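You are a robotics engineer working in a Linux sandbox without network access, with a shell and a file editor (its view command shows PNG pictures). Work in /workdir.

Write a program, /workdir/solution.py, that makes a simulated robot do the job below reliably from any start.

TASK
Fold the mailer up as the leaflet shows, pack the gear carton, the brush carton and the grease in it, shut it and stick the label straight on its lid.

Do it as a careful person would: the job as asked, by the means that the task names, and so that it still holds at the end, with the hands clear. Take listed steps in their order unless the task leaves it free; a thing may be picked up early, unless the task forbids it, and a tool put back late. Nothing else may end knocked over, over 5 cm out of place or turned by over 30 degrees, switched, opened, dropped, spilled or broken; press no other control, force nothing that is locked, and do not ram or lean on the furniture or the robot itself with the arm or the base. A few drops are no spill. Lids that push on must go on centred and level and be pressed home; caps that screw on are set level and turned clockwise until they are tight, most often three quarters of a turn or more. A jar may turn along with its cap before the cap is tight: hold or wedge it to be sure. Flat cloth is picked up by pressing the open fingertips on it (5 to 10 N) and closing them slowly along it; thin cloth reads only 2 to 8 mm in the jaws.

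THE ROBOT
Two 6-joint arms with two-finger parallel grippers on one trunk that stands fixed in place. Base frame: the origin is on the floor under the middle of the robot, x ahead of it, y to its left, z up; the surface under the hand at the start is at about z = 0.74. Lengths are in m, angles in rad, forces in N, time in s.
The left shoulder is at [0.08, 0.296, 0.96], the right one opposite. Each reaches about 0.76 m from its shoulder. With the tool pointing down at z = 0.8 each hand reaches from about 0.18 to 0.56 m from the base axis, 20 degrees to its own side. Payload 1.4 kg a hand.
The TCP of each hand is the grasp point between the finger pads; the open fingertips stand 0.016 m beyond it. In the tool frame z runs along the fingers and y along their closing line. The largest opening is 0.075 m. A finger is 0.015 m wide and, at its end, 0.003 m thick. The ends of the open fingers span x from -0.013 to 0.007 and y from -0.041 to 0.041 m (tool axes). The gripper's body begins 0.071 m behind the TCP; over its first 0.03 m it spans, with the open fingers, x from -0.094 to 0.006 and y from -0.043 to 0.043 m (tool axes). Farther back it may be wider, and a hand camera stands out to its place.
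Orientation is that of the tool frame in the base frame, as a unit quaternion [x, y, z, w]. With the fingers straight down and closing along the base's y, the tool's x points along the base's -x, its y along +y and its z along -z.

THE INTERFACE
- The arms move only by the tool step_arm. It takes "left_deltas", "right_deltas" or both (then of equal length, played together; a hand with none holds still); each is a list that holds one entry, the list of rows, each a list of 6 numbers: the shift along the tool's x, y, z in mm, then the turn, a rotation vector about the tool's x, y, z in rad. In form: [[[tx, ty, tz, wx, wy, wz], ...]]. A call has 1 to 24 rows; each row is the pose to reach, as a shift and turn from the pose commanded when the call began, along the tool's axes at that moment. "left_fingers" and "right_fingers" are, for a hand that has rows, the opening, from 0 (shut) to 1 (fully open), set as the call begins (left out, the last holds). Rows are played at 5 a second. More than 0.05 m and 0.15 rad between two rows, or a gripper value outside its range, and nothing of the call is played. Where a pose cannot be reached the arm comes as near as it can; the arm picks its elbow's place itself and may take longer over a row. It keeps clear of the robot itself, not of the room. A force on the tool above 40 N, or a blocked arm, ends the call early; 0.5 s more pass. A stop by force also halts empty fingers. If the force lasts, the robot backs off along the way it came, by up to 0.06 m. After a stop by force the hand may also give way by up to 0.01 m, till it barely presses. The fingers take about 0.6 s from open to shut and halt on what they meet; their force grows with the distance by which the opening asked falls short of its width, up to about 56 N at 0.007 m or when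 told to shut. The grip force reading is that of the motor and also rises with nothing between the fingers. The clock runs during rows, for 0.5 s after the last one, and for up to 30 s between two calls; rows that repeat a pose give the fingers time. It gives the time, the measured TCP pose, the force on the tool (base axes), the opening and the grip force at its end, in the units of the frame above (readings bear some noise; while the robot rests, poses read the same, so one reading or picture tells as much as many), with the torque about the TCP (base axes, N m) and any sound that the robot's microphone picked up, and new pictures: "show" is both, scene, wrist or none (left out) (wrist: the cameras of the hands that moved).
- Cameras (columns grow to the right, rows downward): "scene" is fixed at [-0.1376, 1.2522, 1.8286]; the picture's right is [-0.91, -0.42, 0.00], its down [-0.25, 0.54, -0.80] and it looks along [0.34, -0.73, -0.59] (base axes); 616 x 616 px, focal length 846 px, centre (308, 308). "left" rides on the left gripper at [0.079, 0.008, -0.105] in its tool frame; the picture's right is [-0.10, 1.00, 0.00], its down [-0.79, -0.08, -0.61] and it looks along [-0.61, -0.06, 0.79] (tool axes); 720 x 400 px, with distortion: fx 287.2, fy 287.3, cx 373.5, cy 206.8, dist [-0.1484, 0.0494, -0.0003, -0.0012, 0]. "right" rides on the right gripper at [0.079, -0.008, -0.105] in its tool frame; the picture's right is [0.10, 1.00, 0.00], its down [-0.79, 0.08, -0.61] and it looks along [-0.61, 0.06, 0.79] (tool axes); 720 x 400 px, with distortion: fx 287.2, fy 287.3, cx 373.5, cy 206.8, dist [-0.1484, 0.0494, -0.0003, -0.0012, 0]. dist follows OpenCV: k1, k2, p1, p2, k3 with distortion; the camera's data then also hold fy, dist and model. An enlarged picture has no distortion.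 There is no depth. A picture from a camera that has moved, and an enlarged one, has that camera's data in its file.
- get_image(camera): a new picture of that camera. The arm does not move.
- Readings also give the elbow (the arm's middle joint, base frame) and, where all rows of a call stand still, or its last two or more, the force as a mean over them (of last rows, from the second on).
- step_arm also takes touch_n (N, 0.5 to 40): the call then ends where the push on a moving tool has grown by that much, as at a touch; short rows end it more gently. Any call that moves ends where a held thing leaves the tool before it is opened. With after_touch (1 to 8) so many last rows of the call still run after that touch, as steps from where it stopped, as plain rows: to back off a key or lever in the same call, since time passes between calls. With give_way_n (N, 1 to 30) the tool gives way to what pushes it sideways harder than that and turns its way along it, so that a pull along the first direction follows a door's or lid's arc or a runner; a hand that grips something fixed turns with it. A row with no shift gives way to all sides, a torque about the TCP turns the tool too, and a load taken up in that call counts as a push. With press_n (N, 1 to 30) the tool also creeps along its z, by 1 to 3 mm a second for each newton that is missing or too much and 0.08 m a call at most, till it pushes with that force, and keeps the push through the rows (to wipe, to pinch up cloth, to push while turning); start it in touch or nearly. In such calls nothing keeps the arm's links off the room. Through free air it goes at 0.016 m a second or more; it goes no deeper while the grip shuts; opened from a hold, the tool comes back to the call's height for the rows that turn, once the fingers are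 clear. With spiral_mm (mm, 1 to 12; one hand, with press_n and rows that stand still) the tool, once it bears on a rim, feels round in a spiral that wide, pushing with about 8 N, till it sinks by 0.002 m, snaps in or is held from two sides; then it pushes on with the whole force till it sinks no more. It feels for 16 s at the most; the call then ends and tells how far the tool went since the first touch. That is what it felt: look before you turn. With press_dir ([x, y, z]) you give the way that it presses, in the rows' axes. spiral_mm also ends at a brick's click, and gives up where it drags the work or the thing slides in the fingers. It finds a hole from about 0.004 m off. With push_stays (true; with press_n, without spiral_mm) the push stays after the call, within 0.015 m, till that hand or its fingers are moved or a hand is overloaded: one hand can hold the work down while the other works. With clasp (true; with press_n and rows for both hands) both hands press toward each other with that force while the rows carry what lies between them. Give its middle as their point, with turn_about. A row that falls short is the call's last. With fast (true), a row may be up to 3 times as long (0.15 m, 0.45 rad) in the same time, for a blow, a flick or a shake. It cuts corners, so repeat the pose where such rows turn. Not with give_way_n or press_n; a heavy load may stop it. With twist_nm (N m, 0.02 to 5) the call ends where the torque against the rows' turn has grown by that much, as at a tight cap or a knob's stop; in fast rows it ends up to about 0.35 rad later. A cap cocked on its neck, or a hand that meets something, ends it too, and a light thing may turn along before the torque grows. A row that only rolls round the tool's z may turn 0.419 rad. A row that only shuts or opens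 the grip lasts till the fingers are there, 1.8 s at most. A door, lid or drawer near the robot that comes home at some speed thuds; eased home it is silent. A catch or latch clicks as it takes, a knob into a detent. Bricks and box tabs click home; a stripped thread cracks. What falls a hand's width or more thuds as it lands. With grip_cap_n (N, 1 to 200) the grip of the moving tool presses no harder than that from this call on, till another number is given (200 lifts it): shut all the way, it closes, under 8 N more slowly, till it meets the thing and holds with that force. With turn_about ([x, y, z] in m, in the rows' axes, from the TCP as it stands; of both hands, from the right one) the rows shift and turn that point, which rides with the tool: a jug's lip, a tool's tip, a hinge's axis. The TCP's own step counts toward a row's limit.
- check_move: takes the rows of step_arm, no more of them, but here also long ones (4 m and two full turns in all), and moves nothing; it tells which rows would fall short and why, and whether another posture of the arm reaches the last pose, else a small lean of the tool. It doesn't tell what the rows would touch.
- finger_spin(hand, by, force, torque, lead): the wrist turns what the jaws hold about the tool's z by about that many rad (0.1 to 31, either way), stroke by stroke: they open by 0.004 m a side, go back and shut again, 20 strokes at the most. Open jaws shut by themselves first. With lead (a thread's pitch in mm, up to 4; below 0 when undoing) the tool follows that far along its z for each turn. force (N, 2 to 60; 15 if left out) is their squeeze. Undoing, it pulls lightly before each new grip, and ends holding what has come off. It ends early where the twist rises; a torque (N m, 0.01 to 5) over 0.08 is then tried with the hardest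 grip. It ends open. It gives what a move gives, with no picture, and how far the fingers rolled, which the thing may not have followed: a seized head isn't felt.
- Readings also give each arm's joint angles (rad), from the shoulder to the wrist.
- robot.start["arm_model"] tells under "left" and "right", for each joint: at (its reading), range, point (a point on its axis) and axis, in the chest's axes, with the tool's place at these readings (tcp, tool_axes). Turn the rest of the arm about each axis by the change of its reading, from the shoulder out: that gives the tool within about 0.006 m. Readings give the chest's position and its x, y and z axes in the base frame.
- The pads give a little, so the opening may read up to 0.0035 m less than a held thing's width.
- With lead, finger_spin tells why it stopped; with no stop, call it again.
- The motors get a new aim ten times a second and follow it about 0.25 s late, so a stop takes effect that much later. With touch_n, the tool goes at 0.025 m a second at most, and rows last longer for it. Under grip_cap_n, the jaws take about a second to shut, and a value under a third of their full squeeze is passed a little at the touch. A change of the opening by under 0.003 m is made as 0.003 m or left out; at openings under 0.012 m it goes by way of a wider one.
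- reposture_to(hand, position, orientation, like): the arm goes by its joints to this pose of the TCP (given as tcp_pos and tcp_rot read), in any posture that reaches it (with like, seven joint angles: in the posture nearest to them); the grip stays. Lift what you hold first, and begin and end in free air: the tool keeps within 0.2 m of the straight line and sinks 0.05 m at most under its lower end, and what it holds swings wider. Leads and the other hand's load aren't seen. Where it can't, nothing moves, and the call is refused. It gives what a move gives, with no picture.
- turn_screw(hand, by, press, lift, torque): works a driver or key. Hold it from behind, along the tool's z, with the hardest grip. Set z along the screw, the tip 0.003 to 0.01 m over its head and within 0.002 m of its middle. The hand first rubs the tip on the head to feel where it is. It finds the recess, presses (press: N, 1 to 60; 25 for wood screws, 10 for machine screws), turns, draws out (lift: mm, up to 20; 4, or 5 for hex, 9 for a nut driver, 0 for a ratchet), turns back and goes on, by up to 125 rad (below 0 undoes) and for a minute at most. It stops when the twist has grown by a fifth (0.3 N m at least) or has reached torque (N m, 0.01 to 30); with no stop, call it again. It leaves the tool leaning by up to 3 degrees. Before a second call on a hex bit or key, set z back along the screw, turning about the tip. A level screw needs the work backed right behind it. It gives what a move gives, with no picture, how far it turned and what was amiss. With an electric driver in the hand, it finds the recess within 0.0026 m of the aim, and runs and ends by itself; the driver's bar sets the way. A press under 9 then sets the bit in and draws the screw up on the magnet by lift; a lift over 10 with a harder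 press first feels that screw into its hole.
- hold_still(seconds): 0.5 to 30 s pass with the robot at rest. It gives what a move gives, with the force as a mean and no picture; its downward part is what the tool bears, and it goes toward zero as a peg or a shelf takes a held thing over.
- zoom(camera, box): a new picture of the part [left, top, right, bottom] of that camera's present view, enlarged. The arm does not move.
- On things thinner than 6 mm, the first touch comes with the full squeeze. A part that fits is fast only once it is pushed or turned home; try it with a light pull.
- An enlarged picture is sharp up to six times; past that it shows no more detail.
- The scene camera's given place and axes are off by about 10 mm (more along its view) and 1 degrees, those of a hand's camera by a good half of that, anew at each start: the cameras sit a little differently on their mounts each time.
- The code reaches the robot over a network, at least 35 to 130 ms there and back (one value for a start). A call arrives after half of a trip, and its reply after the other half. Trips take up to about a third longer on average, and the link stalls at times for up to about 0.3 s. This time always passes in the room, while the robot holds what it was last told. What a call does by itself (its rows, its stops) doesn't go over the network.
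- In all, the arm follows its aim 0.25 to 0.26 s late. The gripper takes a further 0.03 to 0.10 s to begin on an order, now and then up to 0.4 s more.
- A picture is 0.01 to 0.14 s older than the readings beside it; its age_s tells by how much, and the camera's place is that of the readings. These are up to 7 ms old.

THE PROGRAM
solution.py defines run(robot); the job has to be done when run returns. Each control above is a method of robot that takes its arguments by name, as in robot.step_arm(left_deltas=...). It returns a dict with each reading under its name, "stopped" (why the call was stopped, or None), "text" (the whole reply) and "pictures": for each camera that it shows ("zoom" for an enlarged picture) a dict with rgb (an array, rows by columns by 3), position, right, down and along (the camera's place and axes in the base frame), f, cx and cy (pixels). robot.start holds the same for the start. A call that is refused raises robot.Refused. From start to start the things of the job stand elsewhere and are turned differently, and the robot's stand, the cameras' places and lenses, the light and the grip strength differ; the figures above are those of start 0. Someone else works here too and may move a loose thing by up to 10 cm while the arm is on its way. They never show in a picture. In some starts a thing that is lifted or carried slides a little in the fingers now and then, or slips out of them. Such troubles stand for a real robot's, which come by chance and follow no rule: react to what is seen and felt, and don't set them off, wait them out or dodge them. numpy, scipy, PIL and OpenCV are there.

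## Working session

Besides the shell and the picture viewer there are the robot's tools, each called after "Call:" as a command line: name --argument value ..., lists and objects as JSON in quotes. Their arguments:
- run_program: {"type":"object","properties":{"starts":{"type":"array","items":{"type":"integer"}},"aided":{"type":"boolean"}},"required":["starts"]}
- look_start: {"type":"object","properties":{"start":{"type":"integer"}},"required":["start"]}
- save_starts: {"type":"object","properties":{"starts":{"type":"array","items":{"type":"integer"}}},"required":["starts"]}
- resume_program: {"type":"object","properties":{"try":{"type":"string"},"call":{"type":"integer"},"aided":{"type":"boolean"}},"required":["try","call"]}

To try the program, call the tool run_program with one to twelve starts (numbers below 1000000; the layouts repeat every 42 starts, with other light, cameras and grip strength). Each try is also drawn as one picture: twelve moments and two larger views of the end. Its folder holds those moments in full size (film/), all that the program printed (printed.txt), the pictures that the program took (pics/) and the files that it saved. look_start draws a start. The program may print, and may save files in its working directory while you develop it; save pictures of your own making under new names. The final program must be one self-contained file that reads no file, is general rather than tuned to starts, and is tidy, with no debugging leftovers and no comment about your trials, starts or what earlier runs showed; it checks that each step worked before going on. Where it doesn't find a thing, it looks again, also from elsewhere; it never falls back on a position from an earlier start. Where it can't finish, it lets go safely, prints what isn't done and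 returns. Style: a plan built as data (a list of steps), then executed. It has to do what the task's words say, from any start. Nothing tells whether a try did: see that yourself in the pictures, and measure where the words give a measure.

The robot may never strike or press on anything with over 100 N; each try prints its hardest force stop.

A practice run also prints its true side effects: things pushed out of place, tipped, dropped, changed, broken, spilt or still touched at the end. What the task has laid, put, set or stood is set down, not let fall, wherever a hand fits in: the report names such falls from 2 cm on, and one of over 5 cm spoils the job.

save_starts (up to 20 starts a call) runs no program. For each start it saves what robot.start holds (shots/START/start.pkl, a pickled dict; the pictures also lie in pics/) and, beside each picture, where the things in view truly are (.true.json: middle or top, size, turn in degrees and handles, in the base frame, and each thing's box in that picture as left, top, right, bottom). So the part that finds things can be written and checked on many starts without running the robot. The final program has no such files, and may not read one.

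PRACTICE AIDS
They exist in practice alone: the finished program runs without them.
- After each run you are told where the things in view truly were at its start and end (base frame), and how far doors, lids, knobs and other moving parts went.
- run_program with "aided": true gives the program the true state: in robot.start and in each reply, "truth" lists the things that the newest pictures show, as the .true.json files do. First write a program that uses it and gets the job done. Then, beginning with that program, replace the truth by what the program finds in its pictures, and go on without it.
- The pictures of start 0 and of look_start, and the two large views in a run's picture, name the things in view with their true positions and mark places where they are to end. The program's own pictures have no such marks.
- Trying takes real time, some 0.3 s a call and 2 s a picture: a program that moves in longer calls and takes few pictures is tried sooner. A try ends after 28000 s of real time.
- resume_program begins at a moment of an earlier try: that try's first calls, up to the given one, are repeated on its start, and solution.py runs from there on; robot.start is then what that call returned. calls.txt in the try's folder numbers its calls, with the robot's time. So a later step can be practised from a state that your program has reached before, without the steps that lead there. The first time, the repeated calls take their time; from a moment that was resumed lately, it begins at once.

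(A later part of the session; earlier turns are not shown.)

Call:
run_program --starts '[126,127,128,130,132,133,134,137,139,141,142,144]'

```text
start 126: the program ran to its end; ended at 1675 s after 777 calls; force stops 0; side effects: none; picture: runs/093_start126/film.png
truly, at the start (base frame, m): mailer middle [0.377, 0.004, 0.741], turned -104.0 degrees; gear carton middle [0.301, 0.287, 0.75], turned -97.0 degrees; mailer inside top [0.381, 0.003, 0.743], turned -104.0 degrees; brush carton middle [0.638, 0.302, 0.749], turned 142.0 degrees; grease middle [0.419, 0.329, 0.75], turned 54.0 degrees; label middle [0.46, -0.302, 0.815], turned -61.0 degrees; mailer right front ear middle [0.267, -0.086, 0.741], turned to -0.0 degrees (shut 90.0, open 0.0); mailer right outer wall middle [0.347, -0.114, 0.741], turned to -0.0 degrees (shut 90.0, open 0.0); mailer front wall middle [0.294, 0.025, 0.741], turned to 0.0 degrees (shut 90.0, open 0.0); mailer right wall top middle [0.339, -0.146, 0.741], turned to 0.0 degrees (shut 90.0, open 0.0); mailer right inner wall middle [0.331, -0.177, 0.741], turned to 0.0 degrees (shut 90.0, open 0.0); mailer right back ear middle [0.43, -0.127, 0.741], turned to 0.0 degrees (shut 90.0, open 0.0); mailer back wall middle [0.46, -0.017, 0.741], turned to -0.0 degrees (shut 90.0, open 0.0); mailer left front ear middle [0.323, 0.136, 0.741], turned to -0.0 degrees (shut 90.0, open 0.0); mailer left outer wall middle [0.407, 0.123, 0.741], turned to -0.0 degrees (shut 90.0, open 0.0); mailer right lid wing middle [0.517, -0.137, 0.741], turned to 0.0 degrees (shut 90.0, open 0.0)
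truly, at the end (base frame, m): mailer middle [0.415, 0.002, 0.741], turned -55.0 degrees; label middle [0.428, -0.016, 0.799], turned -54.0 degrees
truly, parts that move: mailer right front ear turns from 90 (shut) to 0 (open) degrees: -0 at the start, -12.5 to 159.7 on the way, 89.5 at the end; mailer right outer wall turns from 90 (shut) to 0 (open) degrees: -0 at the start, -0 to 90.4 on the way, 89.6 at the end; mailer front wall turns from 90 (shut) to 0 (open) degrees: 0 at the start, -0.2 to 140.8 on the way, 89.4 at the end; mailer right wall top turns from 90 (shut) to 0 (open) degrees: 0 at the start, -0.4 to 99.5 on the way, 81.2 at the end; mailer right inner wall turns from 90 (shut) to 0 (open) degrees: 0 at the start, 0 to 98.8 on the way, 98 at the end; mailer right back ear turns from 90 (shut) to 0 (open) degrees: 0 at the start, -31.4 to 152.4 on the way, 89.5 at the end; mailer back wall turns from 90 (shut) to 0 (open) degrees: -0 at the start, -0.1 to 149.6 on the way, 91.1 at the end; mailer left front ear turns from 90 (shut) to 0 (open) degrees: -0 at the start, -12.5 to 161.5 on the way, 89.5 at the end
Setback at 'lift the front wall': stopped in row 9 (left hand): the held thing left the tool; the commanded pose is now the measured one
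Setback at 'lift the front wall': the brush carton is nowhere to be seen

start 127: the program ran to its end; ended at 1435 s after 680 calls; force stops 0; side effects: none; picture: runs/093_start127/film.png
truly, at the start (base frame, m): mailer middle [0.366, -0.053, 0.741], turned -121.0 degrees; gear carton middle [0.502, 0.267, 0.75], turned 29.0 degrees; mailer inside top [0.37, -0.055, 0.743], turned -121.0 degrees; brush carton middle [0.294, 0.13, 0.749], turned -148.0 degrees; grease middle [0.346, 0.217, 0.75], turned -118.0 degrees; label middle [0.562, -0.386, 0.815], turned -77.0 degrees; mailer left front ear middle [0.353, 0.089, 0.741], turned to -0.0 degrees (shut 90.0, open 0.0); mailer left inner wall middle [0.462, 0.108, 0.741], turned to 0.0 degrees (shut 90.0, open 0.0); mailer right outer wall middle [0.304, -0.158, 0.741], turned to -0.0 degrees (shut 90.0, open 0.0); mailer right front ear middle [0.235, -0.108, 0.741], turned to -0.0 degrees (shut 90.0, open 0.0); mailer left wall top middle [0.445, 0.08, 0.741], turned to 0.0 degrees (shut 90.0, open 0.0); mailer right wall top middle [0.287, -0.186, 0.741], turned to 0.0 degrees (shut 90.0, open 0.0); mailer front wall middle [0.293, -0.009, 0.741], turned to 0.0 degrees (shut 90.0, open 0.0); mailer left outer wall middle [0.429, 0.053, 0.741], turned to -0.0 degrees (shut 90.0, open 0.0); mailer right inner wall middle [0.271, -0.213, 0.741], turned to 0.0 degrees (shut 90.0, open 0.0); mailer right back ear middle [0.38, -0.194, 0.741], turned to 0.0 degrees (shut 90.0, open 0.0)
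truly, at the end (base frame, m): mailer middle [0.407, -0.113, 0.741], turned -70.0 degrees; label middle [0.416, -0.132, 0.799], turned -71.0 degrees
truly, parts that move: mailer left front ear turns from 90 (shut) to 0 (open) degrees: -0 at the start, -8.6 to 161.5 on the way, 89.5 at the end; mailer left inner wall turns from 90 (shut) to 0 (open) degrees: 0 at the start, 0 to 111 on the way, 98.9 at the end; mailer right outer wall turns from 90 (shut) to 0 (open) degrees: -0 at the start, -0 to 90.5 on the way, 89.6 at the end; mailer right front ear turns from 90 (shut) to 0 (open) degrees: -0 at the start, -8.6 to 163.9 on the way, 89.5 at the end; mailer left wall top turns from 90 (shut) to 0 (open) degrees: 0 at the start, -0.4 to 98.9 on the way, 80.3 at the end; mailer right wall top turns from 90 (shut) to 0 (open) degrees: 0 at the start, 0 to 98.4 on the way, 81 at the end; mailer front wall turns from 90 (shut) to 0 (open) degrees: 0 at the start, 0 to 138.9 on the way, 89.5 at the end; mailer left outer wall turns from 90 (shut) to 0 (open) degrees: -0 at the start, -0.1 to 90.5 on the way, 89.6 at the end

start 128: the program ran to its end; ended at 1520 s after 697 calls; force stops 0; side effects: none; picture: runs/093_start128/film.png
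truly, at the start (base frame, m): mailer middle [0.354, -0.139, 0.741], turned -124.0 degrees; gear carton middle [0.276, 0.179, 0.75], turned -32.0 degrees; mailer inside top [0.357, -0.141, 0.743], turned -124.0 degrees; brush carton middle [0.432, 0.213, 0.749], turned -96.0 degrees; grease middle [0.376, 0.137, 0.75], turned 58.0 degrees; label middle [0.272, -0.469, 0.815], turned -101.0 degrees; mailer right outer wall middle [0.285, -0.24, 0.741], turned to -0.0 degrees (shut 90.0, open 0.0); mailer left front ear middle [0.348, 0.004, 0.741], turned to -0.0 degrees (shut 90.0, open 0.0); mailer right back ear middle [0.36, -0.281, 0.741], turned to 0.0 degrees (shut 90.0, open 0.0); mailer back wall middle [0.425, -0.186, 0.741], turned to -0.0 degrees (shut 90.0, open 0.0); mailer right wall top middle [0.267, -0.267, 0.741], turned to 0.0 degrees (shut 90.0, open 0.0); mailer right front ear middle [0.22, -0.187, 0.741], turned to -0.0 degrees (shut 90.0, open 0.0); mailer front wall middle [0.283, -0.091, 0.741], turned to 0.0 degrees (shut 90.0, open 0.0); mailer right inner wall middle [0.25, -0.294, 0.741], turned to 0.0 degrees (shut 90.0, open 0.0); mailer left wall top middle [0.44, -0.01, 0.741], turned to 0.0 degrees (shut 90.0, open 0.0); mailer left inner wall middle [0.458, 0.016, 0.741], turned to 0.0 degrees (shut 90.0, open 0.0)
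truly, at the end (base frame, m): mailer middle [0.45, -0.06, 0.741], turned -67.0 degrees; label middle [0.458, -0.079, 0.799], turned -67.0 degrees; label feeder middle [0.314, -0.477, 0.777], turned -101.0 degrees
truly, parts that move: mailer right outer wall turns from 90 (shut) to 0 (open) degrees: -0 at the start, -0 to 90.4 on the way, 89.6 at the end; mailer left front ear turns from 90 (shut) to 0 (open) degrees: -0 at the start, -14.9 to 159.1 on the way, 89.5 at the end; mailer right back ear turns from 90 (shut) to 0 (open) degrees: 0 at the start, -30.6 to 153.5 on the way, 89.5 at the end; mailer back wall turns from 90 (shut) to 0 (open) degrees: -0 at the start, -0 to 149.3 on the way, 91.1 at the end; mailer right wall top turns from 90 (shut) to 0 (open) degrees: 0 at the start, 0 to 98.7 on the way, 80.6 at the end; mailer right front ear turns from 90 (shut) to 0 (open) degrees: -0 at the start, -14.9 to 162.3 on the way, 89.5 at the end; mailer front wall turns from 90 (shut) to 0 (open) degrees: 0 at the start, 0 to 142 on the way, 89.3 at the end; mailer right inner wall turns from 90 (shut) to 0 (open) degrees: 0 at the start, 0 to 109.8 on the way, 98.6 at the end

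start 130: the program ran to its end; ended at 1511 s after 720 calls; force stops 0; side effects: none; picture: runs/093_start130/film.png
truly, at the start (base frame, m): mailer middle [0.416, 0.016, 0.741], turned -72.0 degrees; gear carton middle [0.557, 0.276, 0.75], turned 141.0 degrees; mailer inside top [0.42, 0.017, 0.743], turned -72.0 degrees; brush carton middle [0.581, 0.367, 0.749], turned -48.0 degrees; grease middle [0.452, 0.273, 0.75], turned 166.0 degrees; label middle [0.575, -0.308, 0.815], turned -72.0 degrees; mailer front wall middle [0.335, -0.011, 0.741], turned to 0.0 degrees (shut 90.0, open 0.0); mailer right front ear middle [0.372, -0.12, 0.741], turned to -0.0 degrees (shut 90.0, open 0.0); mailer left front ear middle [0.301, 0.099, 0.741], turned to -0.0 degrees (shut 90.0, open 0.0); mailer right outer wall middle [0.455, -0.101, 0.741], turned to -0.0 degrees (shut 90.0, open 0.0); mailer right wall top middle [0.465, -0.132, 0.741], turned to 0.0 degrees (shut 90.0, open 0.0); mailer left outer wall middle [0.378, 0.132, 0.741], turned to -0.0 degrees (shut 90.0, open 0.0); mailer right inner wall middle [0.475, -0.162, 0.741], turned to 0.0 degrees (shut 90.0, open 0.0); mailer left wall top middle [0.368, 0.163, 0.741], turned to 0.0 degrees (shut 90.0, open 0.0); mailer back wall middle [0.498, 0.042, 0.741], turned to -0.0 degrees (shut 90.0, open 0.0); mailer right back ear middle [0.532, -0.067, 0.741], turned to 0.0 degrees (shut 90.0, open 0.0)
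truly, at the end (base frame, m): mailer middle [0.389, -0.106, 0.741], turned -68.0 degrees; label middle [0.391, -0.126, 0.799], turned -67.0 degrees; mailer right front ear middle [0.394, -0.202, 0.769], turned to 89.5 degrees (shut 90.0, open 0.0); mailer right wall top middle [0.424, -0.19, 0.8], turned to 81.4 degrees (shut 90.0, open 0.0)
truly, parts that move: mailer front wall turns from 90 (shut) to 0 (open) degrees: 0 at the start, -0.1 to 142.2 on the way, 89.3 at the end; mailer right front ear turns from 90 (shut) to 0 (open) degrees: -0 at the start, -16.1 to 162.7 on the way, 89.5 at the end; mailer left front ear turns from 90 (shut) to 0 (open) degrees: -0 at the start, -16.1 to 161.8 on the way, 89.5 at the end; mailer right outer wall turns from 90 (shut) to 0 (open) degrees: -0 at the start, -0 to 90.5 on the way, 89.6 at the end; mailer right wall top turns from 90 (shut) to 0 (open) degrees: 0 at the start, -0.3 to 98.8 on the way, 81.4 at the end; mailer left outer wall turns from 90 (shut) to 0 (open) degrees: -0 at the start, -0 to 90.5 on the way, 89.6 at the end; mailer right inner wall turns from 90 (shut) to 0 (open) degrees: 0 at the start, 0 to 99.3 on the way, 97.8 at the end; mailer left wall top turns from 90 (shut) to 0 (open) degrees: 0 at the start, 0 to 98.4 on the way, 80.8 at the end

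start 132: the program ran to its end; ended at 1419 s after 684 calls; force stops 0; side effects: none; picture: runs/093_start132/film.png
truly, at the start (base frame, m): mailer middle [0.343, -0.04, 0.741], turned -86.0 degrees; gear carton middle [0.408, 0.315, 0.75], turned 31.0 degrees; mailer inside top [0.347, -0.039, 0.743], turned -86.0 degrees; brush carton middle [0.279, 0.391, 0.749], turned -180.0 degrees; grease middle [0.435, 0.224, 0.75], turned 161.0 degrees; label middle [0.499, -0.346, 0.815], turned -109.0 degrees; mailer front wall middle [0.258, -0.046, 0.741], turned to 0.0 degrees (shut 90.0, open 0.0); mailer left front ear middle [0.251, 0.069, 0.741], turned to -0.0 degrees (shut 90.0, open 0.0); mailer right front ear middle [0.268, -0.16, 0.741], turned to -0.0 degrees (shut 90.0, open 0.0); mailer left outer wall middle [0.334, 0.083, 0.741], turned to -0.0 degrees (shut 90.0, open 0.0); mailer right outer wall middle [0.352, -0.162, 0.741], turned to -0.0 degrees (shut 90.0, open 0.0); mailer back wall middle [0.429, -0.033, 0.741], turned to -0.0 degrees (shut 90.0, open 0.0); mailer left wall top middle [0.332, 0.115, 0.741], turned to 0.0 degrees (shut 90.0, open 0.0); mailer right wall top middle [0.355, -0.194, 0.741], turned to 0.0 degrees (shut 90.0, open 0.0); mailer left back ear middle [0.419, 0.081, 0.741], turned to 0.0 degrees (shut 90.0, open 0.0); mailer left inner wall middle [0.33, 0.147, 0.741], turned to 0.0 degrees (shut 90.0, open 0.0)
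truly, at the end (base frame, m): mailer middle [0.402, -0.102, 0.741], turned -67.0 degrees; label middle [0.408, -0.122, 0.799], turned -67.0 degrees; label feeder middle [0.54, -0.36, 0.777], turned -109.0 degrees; mailer right front ear middle [0.407, -0.198, 0.769], turned to 89.5 degrees (shut 90.0, open 0.0); mailer right wall top middle [0.437, -0.186, 0.8], turned to 80.6 degrees (shut 90.0, open 0.0); mailer right outer wall middle [0.438, -0.189, 0.771], turned to 89.6 degrees (shut 90.0, open 0.0); mailer right inner wall middle [0.435, -0.182, 0.772], turned to 98.6 degrees (shut 90.0, open 0.0); mailer right lid wing middle [0.434, -0.178, 0.776], turned to 89.0 degrees (shut 90.0, open 0.0)
truly, parts that move: mailer front wall turns from 90 (shut) to 0 (open) degrees: 0 at the start, 0 to 140.4 on the way, 89.4 at the end; mailer left front ear turns from 90 (shut) to 0 (open) degrees: -0 at the start, -11.6 to 161.5 on the way, 89.5 at the end; mailer right front ear turns from 90 (shut) to 0 (open) degrees: -0 at the start, -11.6 to 161.7 on the way, 89.5 at the end; mailer left outer wall turns from 90 (shut) to 0 (open) degrees: -0 at the start, -0.1 to 90.5 on the way, 89.6 at the end; mailer right outer wall turns from 90 (shut) to 0 (open) degrees: -0 at the start, -0 to 90.4 on the way, 89.6 at the end; mailer back wall turns from 90 (shut) to 0 (open) degrees: -0 at the start, -0 to 149 on the way, 91 at the end; mailer left wall top turns from 90 (shut) to 0 (open) degrees: 0 at the start, -0.3 to 98.3 on the way, 80.6 at the end; mailer right wall top turns from 90 (shut) to 0 (open) degrees: 0 at the start, 0 to 98.3 on the way, 80.6 at the end

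start 133: the program ran to its end; ended at 1478 s after 729 calls; force stops 0; side effects: none; picture: runs/093_start133/film.png
truly, at the start (base frame, m): mailer middle [0.417, -0.139, 0.741], turned 10.0 degrees; gear carton middle [0.451, 0.277, 0.75], turned 14.0 degrees; mailer inside top [0.416, -0.135, 0.743], turned 10.0 degrees; brush carton middle [0.356, 0.226, 0.749], turned -83.0 degrees; grease middle [0.575, 0.113, 0.75], turned 45.0 degrees; label middle [0.307, -0.408, 0.815], turned -113.0 degrees; mailer left front ear middle [0.319, -0.242, 0.741], turned to -0.0 degrees (shut 90.0, open 0.0); mailer tuck flap middle [0.373, 0.107, 0.741], turned to -0.0 degrees (shut 90.0, open 0.0); mailer left outer wall middle [0.297, -0.161, 0.741], turned to -0.0 degrees (shut 90.0, open 0.0); mailer left wall top middle [0.265, -0.167, 0.741], turned to 0.0 degrees (shut 90.0, open 0.0); mailer left lid wing middle [0.285, 0.01, 0.741], turned to 0.0 degrees (shut 90.0, open 0.0); mailer lid middle [0.387, 0.028, 0.741], turned to -0.0 degrees (shut 90.0, open 0.0); mailer front wall middle [0.432, -0.223, 0.741], turned to 0.0 degrees (shut 90.0, open 0.0); mailer left inner wall middle [0.233, -0.172, 0.741], turned to 0.0 degrees (shut 90.0, open 0.0); mailer left back ear middle [0.289, -0.077, 0.741], turned to 0.0 degrees (shut 90.0, open 0.0); mailer back wall middle [0.402, -0.055, 0.741], turned to -0.0 degrees (shut 90.0, open 0.0)
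truly, at the end (base frame, m): mailer middle [0.41, -0.06, 0.741], turned -60.0 degrees; label middle [0.417, -0.081, 0.799], turned -60.0 degrees; label feeder middle [0.346, -0.424, 0.777], turned -113.0 degrees
truly, parts that move: mailer left front ear turns from 90 (shut) to 0 (open) degrees: -0 at the start, -0 to 162 on the way, 89.5 at the end; mailer tuck flap turns from 90 (shut) to 0 (open) degrees: -0 at the start, -0.2 to 134.5 on the way, 88.3 at the end; mailer left outer wall turns from 90 (shut) to 0 (open) degrees: -0 at the start, -0.1 to 90.5 on the way, 89.6 at the end; mailer left wall top turns from 90 (shut) to 0 (open) degrees: 0 at the start, -0.3 to 98.5 on the way, 80.6 at the end; mailer left lid wing turns from 90 (shut) to 0 (open) degrees: 0 at the start, 0 to 161.2 on the way, 90.7 at the end; mailer lid turns from 90 (shut) to 0 (open) degrees: -0 at the start, -1.7 to 91.5 on the way, 91.3 at the end; mailer front wall turns from 90 (shut) to 0 (open) degrees: 0 at the start, 0 to 132.8 on the way, 89.3 at the end; mailer left inner wall turns from 90 (shut) to 0 (open) degrees: 0 at the start, 0 to 110.2 on the way, 98.7 at the end
Setback at 'lift the front wall': the right hand doesn't find the slots

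start 134: the program ran to its end; ended at 1517 s after 726 calls; force stops 0; side effects: none; picture: runs/093_start134/film.png
truly, at the start (base frame, m): mailer middle [0.343, 0.009, 0.741], turned -129.0 degrees; gear carton middle [0.368, 0.25, 0.75], turned 89.0 degrees; mailer inside top [0.346, 0.006, 0.743], turned -129.0 degrees; brush carton middle [0.494, 0.326, 0.749], turned 68.0 degrees; grease middle [0.581, 0.165, 0.75], turned -65.0 degrees; label middle [0.425, -0.34, 0.815], turned -115.0 degrees; mailer right outer wall middle [0.265, -0.086, 0.741], turned to -0.0 degrees (shut 90.0, open 0.0); mailer right wall top middle [0.245, -0.111, 0.741], turned to 0.0 degrees (shut 90.0, open 0.0); mailer right inner wall middle [0.225, -0.135, 0.741], turned to 0.0 degrees (shut 90.0, open 0.0); mailer right front ear middle [0.205, -0.027, 0.741], turned to -0.0 degrees (shut 90.0, open 0.0); mailer right back ear middle [0.335, -0.133, 0.741], turned to 0.0 degrees (shut 90.0, open 0.0); mailer front wall middle [0.277, 0.063, 0.741], turned to 0.0 degrees (shut 90.0, open 0.0); mailer back wall middle [0.409, -0.045, 0.741], turned to -0.0 degrees (shut 90.0, open 0.0); mailer right lid wing middle [0.41, -0.179, 0.741], turned to 0.0 degrees (shut 90.0, open 0.0); mailer lid middle [0.474, -0.098, 0.741], turned to -0.0 degrees (shut 90.0, open 0.0); mailer left outer wall middle [0.421, 0.104, 0.741], turned to -0.0 degrees (shut 90.0, open 0.0)
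truly, at the end (base frame, m): mailer middle [0.402, -0.033, 0.741], turned -56.0 degrees; label middle [0.413, -0.052, 0.799], turned -57.0 degrees; label feeder middle [0.464, -0.358, 0.777], turned -115.0 degrees
truly, parts that move: mailer right outer wall turns from 90 (shut) to 0 (open) degrees: -0 at the start, -0.1 to 90.5 on the way, 89.6 at the end; mailer right wall top turns from 90 (shut) to 0 (open) degrees: 0 at the start, -0.3 to 99.5 on the way, 80.3 at the end; mailer right inner wall turns from 90 (shut) to 0 (open) degrees: 0 at the start, 0 to 110.3 on the way, 98.9 at the end; mailer right front ear turns from 90 (shut) to 0 (open) degrees: -0 at the start, -27.9 to 159.9 on the way, 89.5 at the end; mailer right back ear turns from 90 (shut) to 0 (open) degrees: 0 at the start, -30 to 153.9 on the way, 89.5 at the end; mailer front wall turns from 90 (shut) to 0 (open) degrees: 0 at the start, 0 to 146.9 on the way, 89.3 at the end; mailer back wall turns from 90 (shut) to 0 (open) degrees: -0 at the start, -0.1 to 149.2 on the way, 91.1 at the end; mailer right lid wing turns from 90 (shut) to 0 (open) degrees: 0 at the start, 0 to 158.7 on the way, 89.2 at the end

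start 137: the program ran to its end; ended at 1440 s after 687 calls; force stops 0; side effects: none; picture: runs/093_start137/film.png
truly, at the start (base frame, m): mailer middle [0.446, -0.029, 0.741], turned -79.0 degrees; gear carton middle [0.444, 0.329, 0.75], turned -75.0 degrees; mailer inside top [0.45, -0.028, 0.743], turned -79.0 degrees; brush carton middle [0.647, 0.338, 0.749], turned -124.0 degrees; grease middle [0.45, 0.251, 0.75], turned 42.0 degrees; label middle [0.611, -0.24, 0.815], turned -113.0 degrees; mailer right front ear middle [0.385, -0.157, 0.741], turned to -0.0 degrees (shut 90.0, open 0.0); mailer right inner wall middle [0.481, -0.212, 0.741], turned to 0.0 degrees (shut 90.0, open 0.0); mailer right wall top middle [0.475, -0.181, 0.741], turned to 0.0 degrees (shut 90.0, open 0.0); mailer right outer wall middle [0.469, -0.149, 0.741], turned to -0.0 degrees (shut 90.0, open 0.0); mailer front wall middle [0.363, -0.044, 0.741], turned to 0.0 degrees (shut 90.0, open 0.0); label feeder middle [0.651, -0.256, 0.777], turned -113.0 degrees; mailer right back ear middle [0.55, -0.126, 0.741], turned to 0.0 degrees (shut 90.0, open 0.0)
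truly, at the end (base frame, m): mailer middle [0.44, -0.088, 0.741], turned -66.0 degrees; label middle [0.447, -0.111, 0.799], turned -66.0 degrees; mailer right front ear middle [0.447, -0.183, 0.769], turned to 89.5 degrees (shut 90.0, open 0.0)
truly, parts that move: mailer right front ear turns from 90 (shut) to 0 (open) degrees: -0 at the start, -11.6 to 160 on the way, 89.5 at the end; mailer right inner wall turns from 90 (shut) to 0 (open) degrees: 0 at the start, 0 to 108.3 on the way, 98.4 at the end; mailer right wall top turns from 90 (shut) to 0 (open) degrees: 0 at the start, -0.3 to 99.3 on the way, 80.8 at the end; mailer right outer wall turns from 90 (shut) to 0 (open) degrees: -0 at the start, -0.1 to 90.4 on the way, 89.6 at the end; mailer front wall turns from 90 (shut) to 0 (open) degrees: 0 at the start, 0 to 140.4 on the way, 89.4 at the end; mailer right back ear turns from 90 (shut) to 0 (open) degrees: 0 at the start, -29.7 to 154.5 on the way, 89.5 at the end; mailer left front ear turns from 90 (shut) to 0 (open) degrees: -0 at the start, -11.6 to 162.1 on the way, 89.5 at the end; mailer left outer wall turns from 90 (shut) to 0 (open) degrees: -0 at the start, -0 to 90.5 on the way, 89.6 at the end

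start 139: the program ran to its end; ended at 2028 s after 924 calls; force stops 0; side effects: none; picture: runs/093_start139/film.png
truly, at the start (base frame, m): mailer middle [0.395, 0.144, 0.741], turned -171.0 degrees; gear carton middle [0.415, 0.443, 0.75], turned 2.0 degrees; mailer inside top [0.395, 0.14, 0.743], turned -171.0 degrees; brush carton middle [0.543, 0.333, 0.749], turned 148.0 degrees; grease middle [0.431, 0.378, 0.75], turned 176.0 degrees; label middle [0.454, -0.315, 0.815], turned -60.0 degrees; mailer right back ear middle [0.295, 0.043, 0.741], turned to 0.0 degrees (shut 90.0, open 0.0); mailer right lid wing middle [0.32, -0.04, 0.741], turned to 0.0 degrees (shut 90.0, open 0.0); mailer right wall top middle [0.242, 0.12, 0.741], turned to -0.0 degrees (shut 90.0, open 0.0); mailer right outer wall middle [0.274, 0.125, 0.741], turned to -0.0 degrees (shut 90.0, open 0.0); mailer right inner wall middle [0.21, 0.114, 0.741], turned to -0.0 degrees (shut 90.0, open 0.0); mailer back wall middle [0.408, 0.06, 0.741], turned to -0.0 degrees (shut 90.0, open 0.0); mailer lid middle [0.422, -0.023, 0.741], turned to -0.0 degrees (shut 90.0, open 0.0); mailer right front ear middle [0.268, 0.209, 0.741], turned to -0.0 degrees (shut 90.0, open 0.0); mailer tuck flap middle [0.434, -0.102, 0.741], turned to -0.0 degrees (shut 90.0, open 0.0); mailer front wall middle [0.381, 0.228, 0.741], turned to 0.0 degrees (shut 90.0, open 0.0)
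truly, at the end (base frame, m): mailer middle [0.385, 0.044, 0.741], turned -41.0 degrees; label middle [0.398, 0.032, 0.799], turned -40.0 degrees
truly, parts that move: mailer right back ear turns from 90 (shut) to 0 (open) degrees: 0 at the start, -32.2 to 155.4 on the way, 89.5 at the end; mailer right lid wing turns from 90 (shut) to 0 (open) degrees: 0 at the start, 0 to 157.9 on the way, 90.4 at the end; mailer right wall top turns from 90 (shut) to 0 (open) degrees: -0 at the start, -0.4 to 99.5 on the way, 81.9 at the end; mailer right outer wall turns from 90 (shut) to 0 (open) degrees: -0 at the start, -0 to 90.4 on the way, 89.6 at the end; mailer right inner wall turns from 90 (shut) to 0 (open) degrees: -0 at the start, -0 to 98.8 on the way, 97.3 at the end; mailer back wall turns from 90 (shut) to 0 (open) degrees: -0 at the start, -0.2 to 149.7 on the way, 91.1 at the end; mailer lid turns from 90 (shut) to 0 (open) degrees: -0 at the start, -0 to 91.5 on the way, 91.3 at the end; mailer right front ear turns from 90 (shut) to 0 (open) degrees: -0 at the start, -10.6 to 160.8 on the way, 89.5 at the end
Setback at 'roll and lock the left wall': the mailer can't be made out
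Setback at 'press the lid home': the card doesn't stay as it should
Setback at 'tuck the flap in': the right hand slid off
Setback at 'tuck the flap in': the right hand slid off

start 141: the program ran to its end; ended at 1452 s after 716 calls; force stops 0; side effects: none; picture: runs/093_start141/film.png
truly, at the start (base frame, m): mailer middle [0.431, 0.07, 0.741], turned 68.0 degrees; gear carton middle [0.336, 0.324, 0.75], turned -180.0 degrees; mailer inside top [0.427, 0.071, 0.743], turned 68.0 degrees; brush carton middle [0.474, 0.325, 0.749], turned 172.0 degrees; grease middle [0.428, 0.422, 0.75], turned 9.0 degrees; label middle [0.284, -0.208, 0.815], turned -90.0 degrees; label feeder middle [0.327, -0.208, 0.777], turned -90.0 degrees; mailer right lid wing middle [0.31, 0.229, 0.741], turned to 0.0 degrees (shut 90.0, open 0.0); mailer right back ear middle [0.395, 0.208, 0.741], turned to 0.0 degrees (shut 90.0, open 0.0); mailer tuck flap middle [0.199, 0.162, 0.741], turned to -0.0 degrees (shut 90.0, open 0.0); mailer lid middle [0.273, 0.133, 0.741], turned to -0.0 degrees (shut 90.0, open 0.0); mailer left inner wall middle [0.362, -0.104, 0.741], turned to 0.0 degrees (shut 90.0, open 0.0); mailer right inner wall middle [0.5, 0.243, 0.741], turned to 0.0 degrees (shut 90.0, open 0.0); mailer right wall top middle [0.488, 0.214, 0.741], turned to 0.0 degrees (shut 90.0, open 0.0); mailer right outer wall middle [0.476, 0.184, 0.741], turned to -0.0 degrees (shut 90.0, open 0.0); mailer back wall middle [0.351, 0.102, 0.741], turned to -0.0 degrees (shut 90.0, open 0.0)
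truly, at the end (base frame, m): mailer middle [0.429, 0.006, 0.741], turned -46.0 degrees; label middle [0.438, -0.014, 0.799], turned -46.0 degrees; label feeder middle [0.327, -0.208, 0.777], turned -90.0 degrees
truly, parts that move: mailer right lid wing turns from 90 (shut) to 0 (open) degrees: 0 at the start, 0 to 162.6 on the way, 92.9 at the end; mailer right back ear turns from 90 (shut) to 0 (open) degrees: 0 at the start, -32.9 to 156.5 on the way, 89.5 at the end; mailer tuck flap turns from 90 (shut) to 0 (open) degrees: -0 at the start, -0.2 to 135.4 on the way, 88.1 at the end; mailer lid turns from 90 (shut) to 0 (open) degrees: -0 at the start, -0.9 to 91.5 on the way, 91.4 at the end; mailer left inner wall turns from 90 (shut) to 0 (open) degrees: 0 at the start, 0 to 106.4 on the way, 99 at the end; mailer right inner wall turns from 90 (shut) to 0 (open) degrees: 0 at the start, 0 to 110.6 on the way, 99.1 at the end; mailer right wall top turns from 90 (shut) to 0 (open) degrees: 0 at the start, -0.4 to 98.9 on the way, 80.1 at the end; mailer right outer wall turns from 90 (shut) to 0 (open) degrees: -0 at the start, -0.1 to 90.4 on the way, 89.6 at the end

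start 142: the program ran to its end; ended at 1474 s after 716 calls; force stops 0; side effects: none; picture: runs/093_start142/film.png
truly, at the start (base frame, m): mailer middle [0.437, 0.128, 0.741], turned -109.0 degrees; gear carton middle [0.536, 0.394, 0.75], turned -171.0 degrees; mailer inside top [0.441, 0.127, 0.743], turned -109.0 degrees; brush carton middle [0.526, 0.467, 0.749], turned -176.0 degrees; grease middle [0.625, 0.265, 0.75], turned -165.0 degrees; label middle [0.429, -0.24, 0.815], turned -109.0 degrees; mailer right front ear middle [0.32, 0.047, 0.741], turned to -0.0 degrees (shut 90.0, open 0.0); mailer right inner wall middle [0.375, -0.048, 0.741], turned to 0.0 degrees (shut 90.0, open 0.0); mailer right wall top middle [0.386, -0.018, 0.741], turned to 0.0 degrees (shut 90.0, open 0.0); mailer right outer wall middle [0.396, 0.012, 0.741], turned to -0.0 degrees (shut 90.0, open 0.0); mailer front wall middle [0.356, 0.156, 0.741], turned to 0.0 degrees (shut 90.0, open 0.0); mailer right back ear middle [0.478, -0.008, 0.741], turned to 0.0 degrees (shut 90.0, open 0.0); mailer back wall middle [0.518, 0.1, 0.741], turned to -0.0 degrees (shut 90.0, open 0.0); label feeder middle [0.47, -0.253, 0.777], turned -109.0 degrees; mailer right lid wing middle [0.564, -0.026, 0.741], turned to 0.0 degrees (shut 90.0, open 0.0); mailer left front ear middle [0.395, 0.264, 0.741], turned to -0.0 degrees (shut 90.0, open 0.0)
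truly, at the end (base frame, m): mailer middle [0.391, 0.021, 0.741], turned -50.0 degrees; label middle [0.403, 0.004, 0.799], turned -50.0 degrees; label feeder middle [0.47, -0.254, 0.777], turned -109.0 degrees
truly, parts that move: mailer right front ear turns from 90 (shut) to 0 (open) degrees: -0 at the start, -16.9 to 160.3 on the way, 89.5 at the end; mailer right inner wall turns from 90 (shut) to 0 (open) degrees: 0 at the start, 0 to 108.3 on the way, 98.6 at the end; mailer right wall top turns from 90 (shut) to 0 (open) degrees: 0 at the start, 0 to 99.1 on the way, 80.6 at the end; mailer right outer wall turns from 90 (shut) to 0 (open) degrees: -0 at the start, -0 to 90.4 on the way, 89.6 at the end; mailer front wall turns from 90 (shut) to 0 (open) degrees: 0 at the start, 0 to 142.5 on the way, 89.3 at the end; mailer right back ear turns from 90 (shut) to 0 (open) degrees: 0 at the start, -29.6 to 152.9 on the way, 89.5 at the end; mailer back wall turns from 90 (shut) to 0 (open) degrees: -0 at the start, -0.1 to 149.1 on the way, 91.1 at the end; mailer right lid wing turns from 90 (shut) to 0 (open) degrees: 0 at the start, 0 to 159 on the way, 89.2 at the end
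Setback at 'roll and lock the right wall': the right hand fell short of its path

start 144: the program ran to its end; ended at 1547 s after 725 calls; force stops 0; side effects: none; picture: runs/093_start144/film.png
truly, at the start (base frame, m): mailer middle [0.402, 0.131, 0.741], turned -79.0 degrees; gear carton middle [0.478, 0.358, 0.75], turned -31.0 degrees; mailer inside top [0.406, 0.131, 0.743], turned -79.0 degrees; brush carton middle [0.363, 0.412, 0.749], turned 161.0 degrees; grease middle [0.604, 0.341, 0.75], turned 176.0 degrees; label middle [0.44, -0.227, 0.815], turned -61.0 degrees; mailer right front ear middle [0.341, 0.002, 0.741], turned to -0.0 degrees (shut 90.0, open 0.0); mailer front wall middle [0.319, 0.115, 0.741], turned to 0.0 degrees (shut 90.0, open 0.0); mailer right outer wall middle [0.426, 0.01, 0.741], turned to -0.0 degrees (shut 90.0, open 0.0); mailer right wall top middle [0.432, -0.021, 0.741], turned to 0.0 degrees (shut 90.0, open 0.0); mailer right inner wall middle [0.438, -0.053, 0.741], turned to 0.0 degrees (shut 90.0, open 0.0); mailer left front ear middle [0.298, 0.227, 0.741], turned to -0.0 degrees (shut 90.0, open 0.0); mailer right back ear middle [0.507, 0.034, 0.741], turned to 0.0 degrees (shut 90.0, open 0.0); mailer back wall middle [0.487, 0.147, 0.741], turned to -0.0 degrees (shut 90.0, open 0.0); mailer left outer wall middle [0.379, 0.251, 0.741], turned to -0.0 degrees (shut 90.0, open 0.0); label feeder middle [0.478, -0.206, 0.777], turned -61.0 degrees
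truly, at the end (base frame, m): mailer middle [0.381, 0.066, 0.741], turned -44.0 degrees; label middle [0.393, 0.05, 0.799], turned -43.0 degrees
truly, parts that move: mailer right front ear turns from 90 (shut) to 0 (open) degrees: -0 at the start, -13 to 162.4 on the way, 89.5 at the end; mailer front wall turns from 90 (shut) to 0 (open) degrees: 0 at the start, 0 to 141.1 on the way, 89.3 at the end; mailer right outer wall turns from 90 (shut) to 0 (open) degrees: -0 at the start, -0.1 to 90.4 on the way, 89.6 at the end; mailer right wall top turns from 90 (shut) to 0 (open) degrees: 0 at the start, -0.3 to 99 on the way, 81.1 at the end; mailer right inner wall turns from 90 (shut) to 0 (open) degrees: 0 at the start, 0 to 107.9 on the way, 98.1 at the end; mailer left front ear turns from 90 (shut) to 0 (open) degrees: -0 at the start, -13 to 160.8 on the way, 89.5 at the end; mailer right back ear turns from 90 (shut) to 0 (open) degrees: 0 at the start, -30 to 155.8 on the way, 89.5 at the end; mailer back wall turns from 90 (shut) to 0 (open) degrees: -0 at the start, -0 to 149.1 on the way, 91.2 at the end
Setback at 'tuck the flap in': the right hand fell short of its path
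Setback at 'tuck the flap in': the right hand fell short of its path
```

View /workdir/runs/093_start139/film.png

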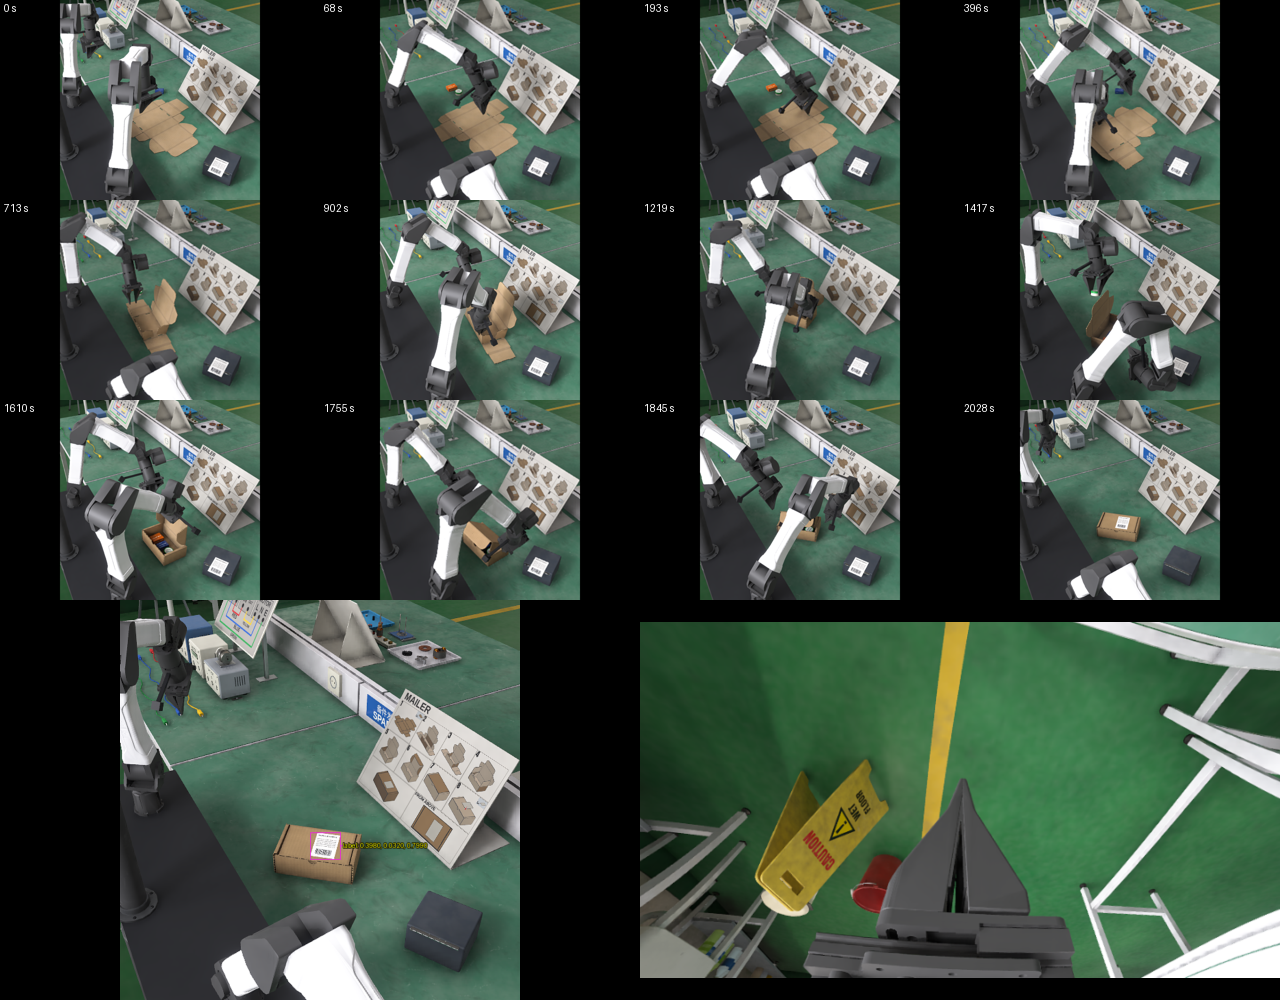

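```bash
cd /workdir; for s in 126 139 144; do ls runs/093_start$s; ls runs/093_start$s/film; ls runs/093_start$s/pics | grep png | tr '\n' ' ' | sed 's/.png//g' | cut -c1-3500; echo; done
```

```text
calls.txt
film
film.png
pics
printed.txt
solution.py
00_0s.png
01_31s.png
02_96s.png
03_143s.png
04_245s.png
05_369s.png
06_578s.png
07_805s.png
08_995s.png
09_1164s.png
10_1440s.png
11_1675s.png
000_left 000_right 000_scene 005_scene 006_zoom 007_scene 010_left 014_left 018_left 020_left 023_left 025_left 028_left 032_left 034_left 037_left 039_left 042_left 047_right 050_right 054_right 056_right 059_right 063_right 065_right 068_right 070_right 073_right 075_right 079_right 081_right 084_right 087_scene 091_left 105_left 115_left 116_zoom 120_scene 122_left 124_left 126_left 129_left 131_left 133_left 135_right 138_right 140_right 142_left 144_right 147_right 149_left 151_left 153_right 155_right 158_left 159_zoom 163_scene 165_left 167_left 169_left 173_right 174_zoom 187_left 188_zoom 189_right 197_left 198_zoom 228_right 229_zoom 230_left 237_right 238_zoom 251_left 252_zoom 253_right 265_left 266_zoom 267_right 275_left 276_zoom 296_right 297_zoom 298_left 303_right 304_zoom 322_left 323_zoom 324_right 329_left 330_zoom 342_right 343_zoom 344_left 353_right 354_zoom 355_left 367_right 368_zoom 369_left 376_right 377_zoom 386_left 387_zoom 388_right 392_left 393_zoom 394_right 403_left 404_zoom 405_right 416_left 417_zoom 418_right 420_left 421_zoom 422_right 427_left 428_zoom 429_right 441_left 442_zoom 443_right 449_left 450_zoom 451_right 478_left 479_zoom 480_right 490_left 491_zoom 500_right 501_zoom 502_left 514_right 515_zoom 516_left 535_right 536_zoom 537_left 545_right 546_zoom 554_left 555_zoom 556_right 562_left 572_left 573_zoom 580_left 585_left 592_left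 593_zoom 601_left 605_left 612_left 613_zoom 620_left 625_right 626_zoom 636_left 637_zoom 638_right 642_left 643_zoom 644_right 650_left 651_zoom 657_right 658_zoom 659_left 666_right 667_zoom 668_left 674_right 675_zoom 681_left 682_zoom 683_right 693_left 694_zoom 695_right 701_left 702_zoom 703_right 709_left 710_zoom 716_left 717_zoom 719_right 720_zoom 731_left 732_zoom 733_right 750_left 751_zoom 752_right 755_left 756_zoom 763_left 764_zoom 766_right 767_zoom 775_left 776_zoom 779_right 791_right 793_right 794_zoom 809_right 810_zoom 829_right 830_zoom 831_zoom 

calls.txt
film
film.png
pics
printed.txt
solution.py
00_0s.png
01_68s.png
02_193s.png
03_396s.png
04_713s.png
05_902s.png
06_1219s.png
07_1417s.png
08_1610s.png
09_1755s.png
10_1845s.png
11_2028s.png
000_left 000_right 000_scene 006_scene 007_zoom 008_scene 010_left 013_left 015_left 018_left 020_left 022_left 025_left 027_left 029_left 032_left 034_left 037_left 039_left 042_left 044_left 046_left 049_left 051_left 053_left 056_left 058_left 061_left 063_left 065_left 071_right 073_right 076_right 078_right 081_right 085_right 087_right 090_right 092_right 095_right 097_right 099_right 104_scene 107_left 108_zoom 133_right 134_zoom 135_left 141_right 142_zoom 157_left 158_zoom 159_right 167_left 168_zoom 207_right 208_zoom 209_left 214_right 215_zoom 227_left 228_zoom 229_right 243_left 244_zoom 245_right 250_left 251_zoom 252_right 260_left 261_zoom 282_right 283_zoom 284_left 288_right 289_zoom 308_left 309_zoom 310_right 311_scene 313_left 314_zoom 315_right 316_scene 320_left 321_zoom 332_right 333_zoom 334_left 338_right 339_zoom 340_left 350_right 351_zoom 352_left 364_right 365_zoom 366_left 377_right 378_zoom 387_left 388_zoom 390_right 398_left 399_zoom 400_right 411_left 412_zoom 413_right 414_scene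 416_left 417_zoom 418_right 419_scene 425_left 426_zoom 427_right 428_scene 433_left 434_zoom 435_right 436_scene 438_left 439_zoom 440_right 441_scene 443_left 444_zoom 445_right 446_scene 452_right 453_zoom 455_right 456_zoom 462_left 463_zoom 464_right 465_scene 476_left 477_zoom 478_right 479_scene 481_left 482_zoom 483_right 490_left 491_zoom 492_right 493_scene 519_left 520_zoom 521_right 522_scene 529_left 530_zoom 541_right 542_zoom 543_left 547_right 548_zoom 549_left 561_right 562_zoom 563_left 581_right 582_zoom 583_left 590_right 591_zoom 592_left 598_left 607_left 608_zoom 609_scene 611_left 612_zoom 620_left 624_left 631_left 632_zoom 633_scene 636_left 637_zoom 638_scene 641_left 642_zoom 651_left 654_left 661_left 662_zoom 663_scene 665_left 666_zoom 667_scene 669_left 670_zoom 671_scene 673_left 674_zoom 675_scene 683_left 685_left 686_zoom 687_scene 697_right 698_zoom 699_left 704_left 705_zoom 711_right 712_zoom 713_left 724_right 725_zoom 726_left 732_right 733_zoom 739_left 740_zoom 741_right 751_left 752_zoom 753_right 760_left 761_zoom 762_right 763_scene 768_left 769_zoom 775_left 776_zoom 777_scene 779_left 780_zoom 787_left 788_zoom 789_scene 795_left 796_zoom 798_left 799_zoom 810_right 811_zoom 812_left 823_right 824_zoom 827_right 828_zoom 837_left 838_zoom 839_scene 842_left 843_zoom 845_left 846_zoom 847_scene 860_right 861_zoom 863_right 864_zoom 872_left 873_zoom 874_scene 876_left 877_zoom 878_scene 880_left 881_zoom 902_right 903_zoom 904_left 909_left 910_zoom 917_left 918_zoom 921_right 933_right 935_right 936_zoom 951_right 952_zoom 971_right 972_zoom 973_zoom 

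calls.txt
film
film.png
pics
printed.txt
solution.py
00_0s.png
01_29s.png
02_89s.png
03_142s.png
04_229s.png
05_358s.png
06_504s.png
07_779s.png
08_920s.png
09_1078s.png
10_1324s.png
11_1547s.png
000_left 000_right 000_scene 005_scene 006_zoom 007_scene 010_left 014_left 017_left 021_left 025_left 029_left 031_left 035_left 038_left 040_left 043_left 045_left 051_right 055_right 057_right 061_right 064_right 066_right 069_right 071_right 074_right 076_right 078_right 081_right 084_scene 088_left 089_zoom 103_right 104_zoom 105_left 129_right 130_zoom 131_left 136_right 138_zoom 139_left 147_right 148_zoom 168_left 169_zoom 170_right 174_right 175_zoom 189_left 190_zoom 191_right 198_left 199_zoom 219_right 220_zoom 221_left 226_right 227_zoom 245_left 246_zoom 247_right 253_left 254_zoom 264_right 265_zoom 266_left 276_right 277_zoom 278_left 290_right 291_zoom 292_left 303_right 304_zoom 313_left 314_zoom 315_right 324_left 325_zoom 326_right 336_left 337_zoom 338_right 344_left 345_zoom 346_right 359_left 360_zoom 361_right 371_left 372_zoom 373_right 395_left 396_zoom 397_right 405_left 406_zoom 417_right 418_zoom 419_left 432_right 433_zoom 434_left 458_right 459_zoom 460_left 467_right 468_zoom 469_left 475_right 476_zoom 477_left 484_left 492_left 493_zoom 501_left 505_left 513_left 514_zoom 521_left 526_left 533_left 534_zoom 541_left 543_left 544_zoom 552_right 553_zoom 554_left 559_right 560_zoom 561_left 566_left 567_zoom 573_right 574_zoom 575_left 585_right 586_zoom 587_left 592_right 593_zoom 600_left 601_zoom 602_right 612_left 613_zoom 614_right 621_left 622_zoom 623_right 624_scene 629_left 630_zoom 636_left 637_zoom 639_right 640_zoom 648_right 649_zoom 651_right 652_zoom 661_right 662_zoom 664_right 665_zoom 673_left 674_zoom 676_left 677_zoom 688_right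 689_zoom 690_left 709_right 710_zoom 711_left 716_left 717_zoom 724_left 725_zoom 728_right 740_right 742_right 743_zoom 758_right 759_zoom 778_right 779_zoom 780_zoom 
```

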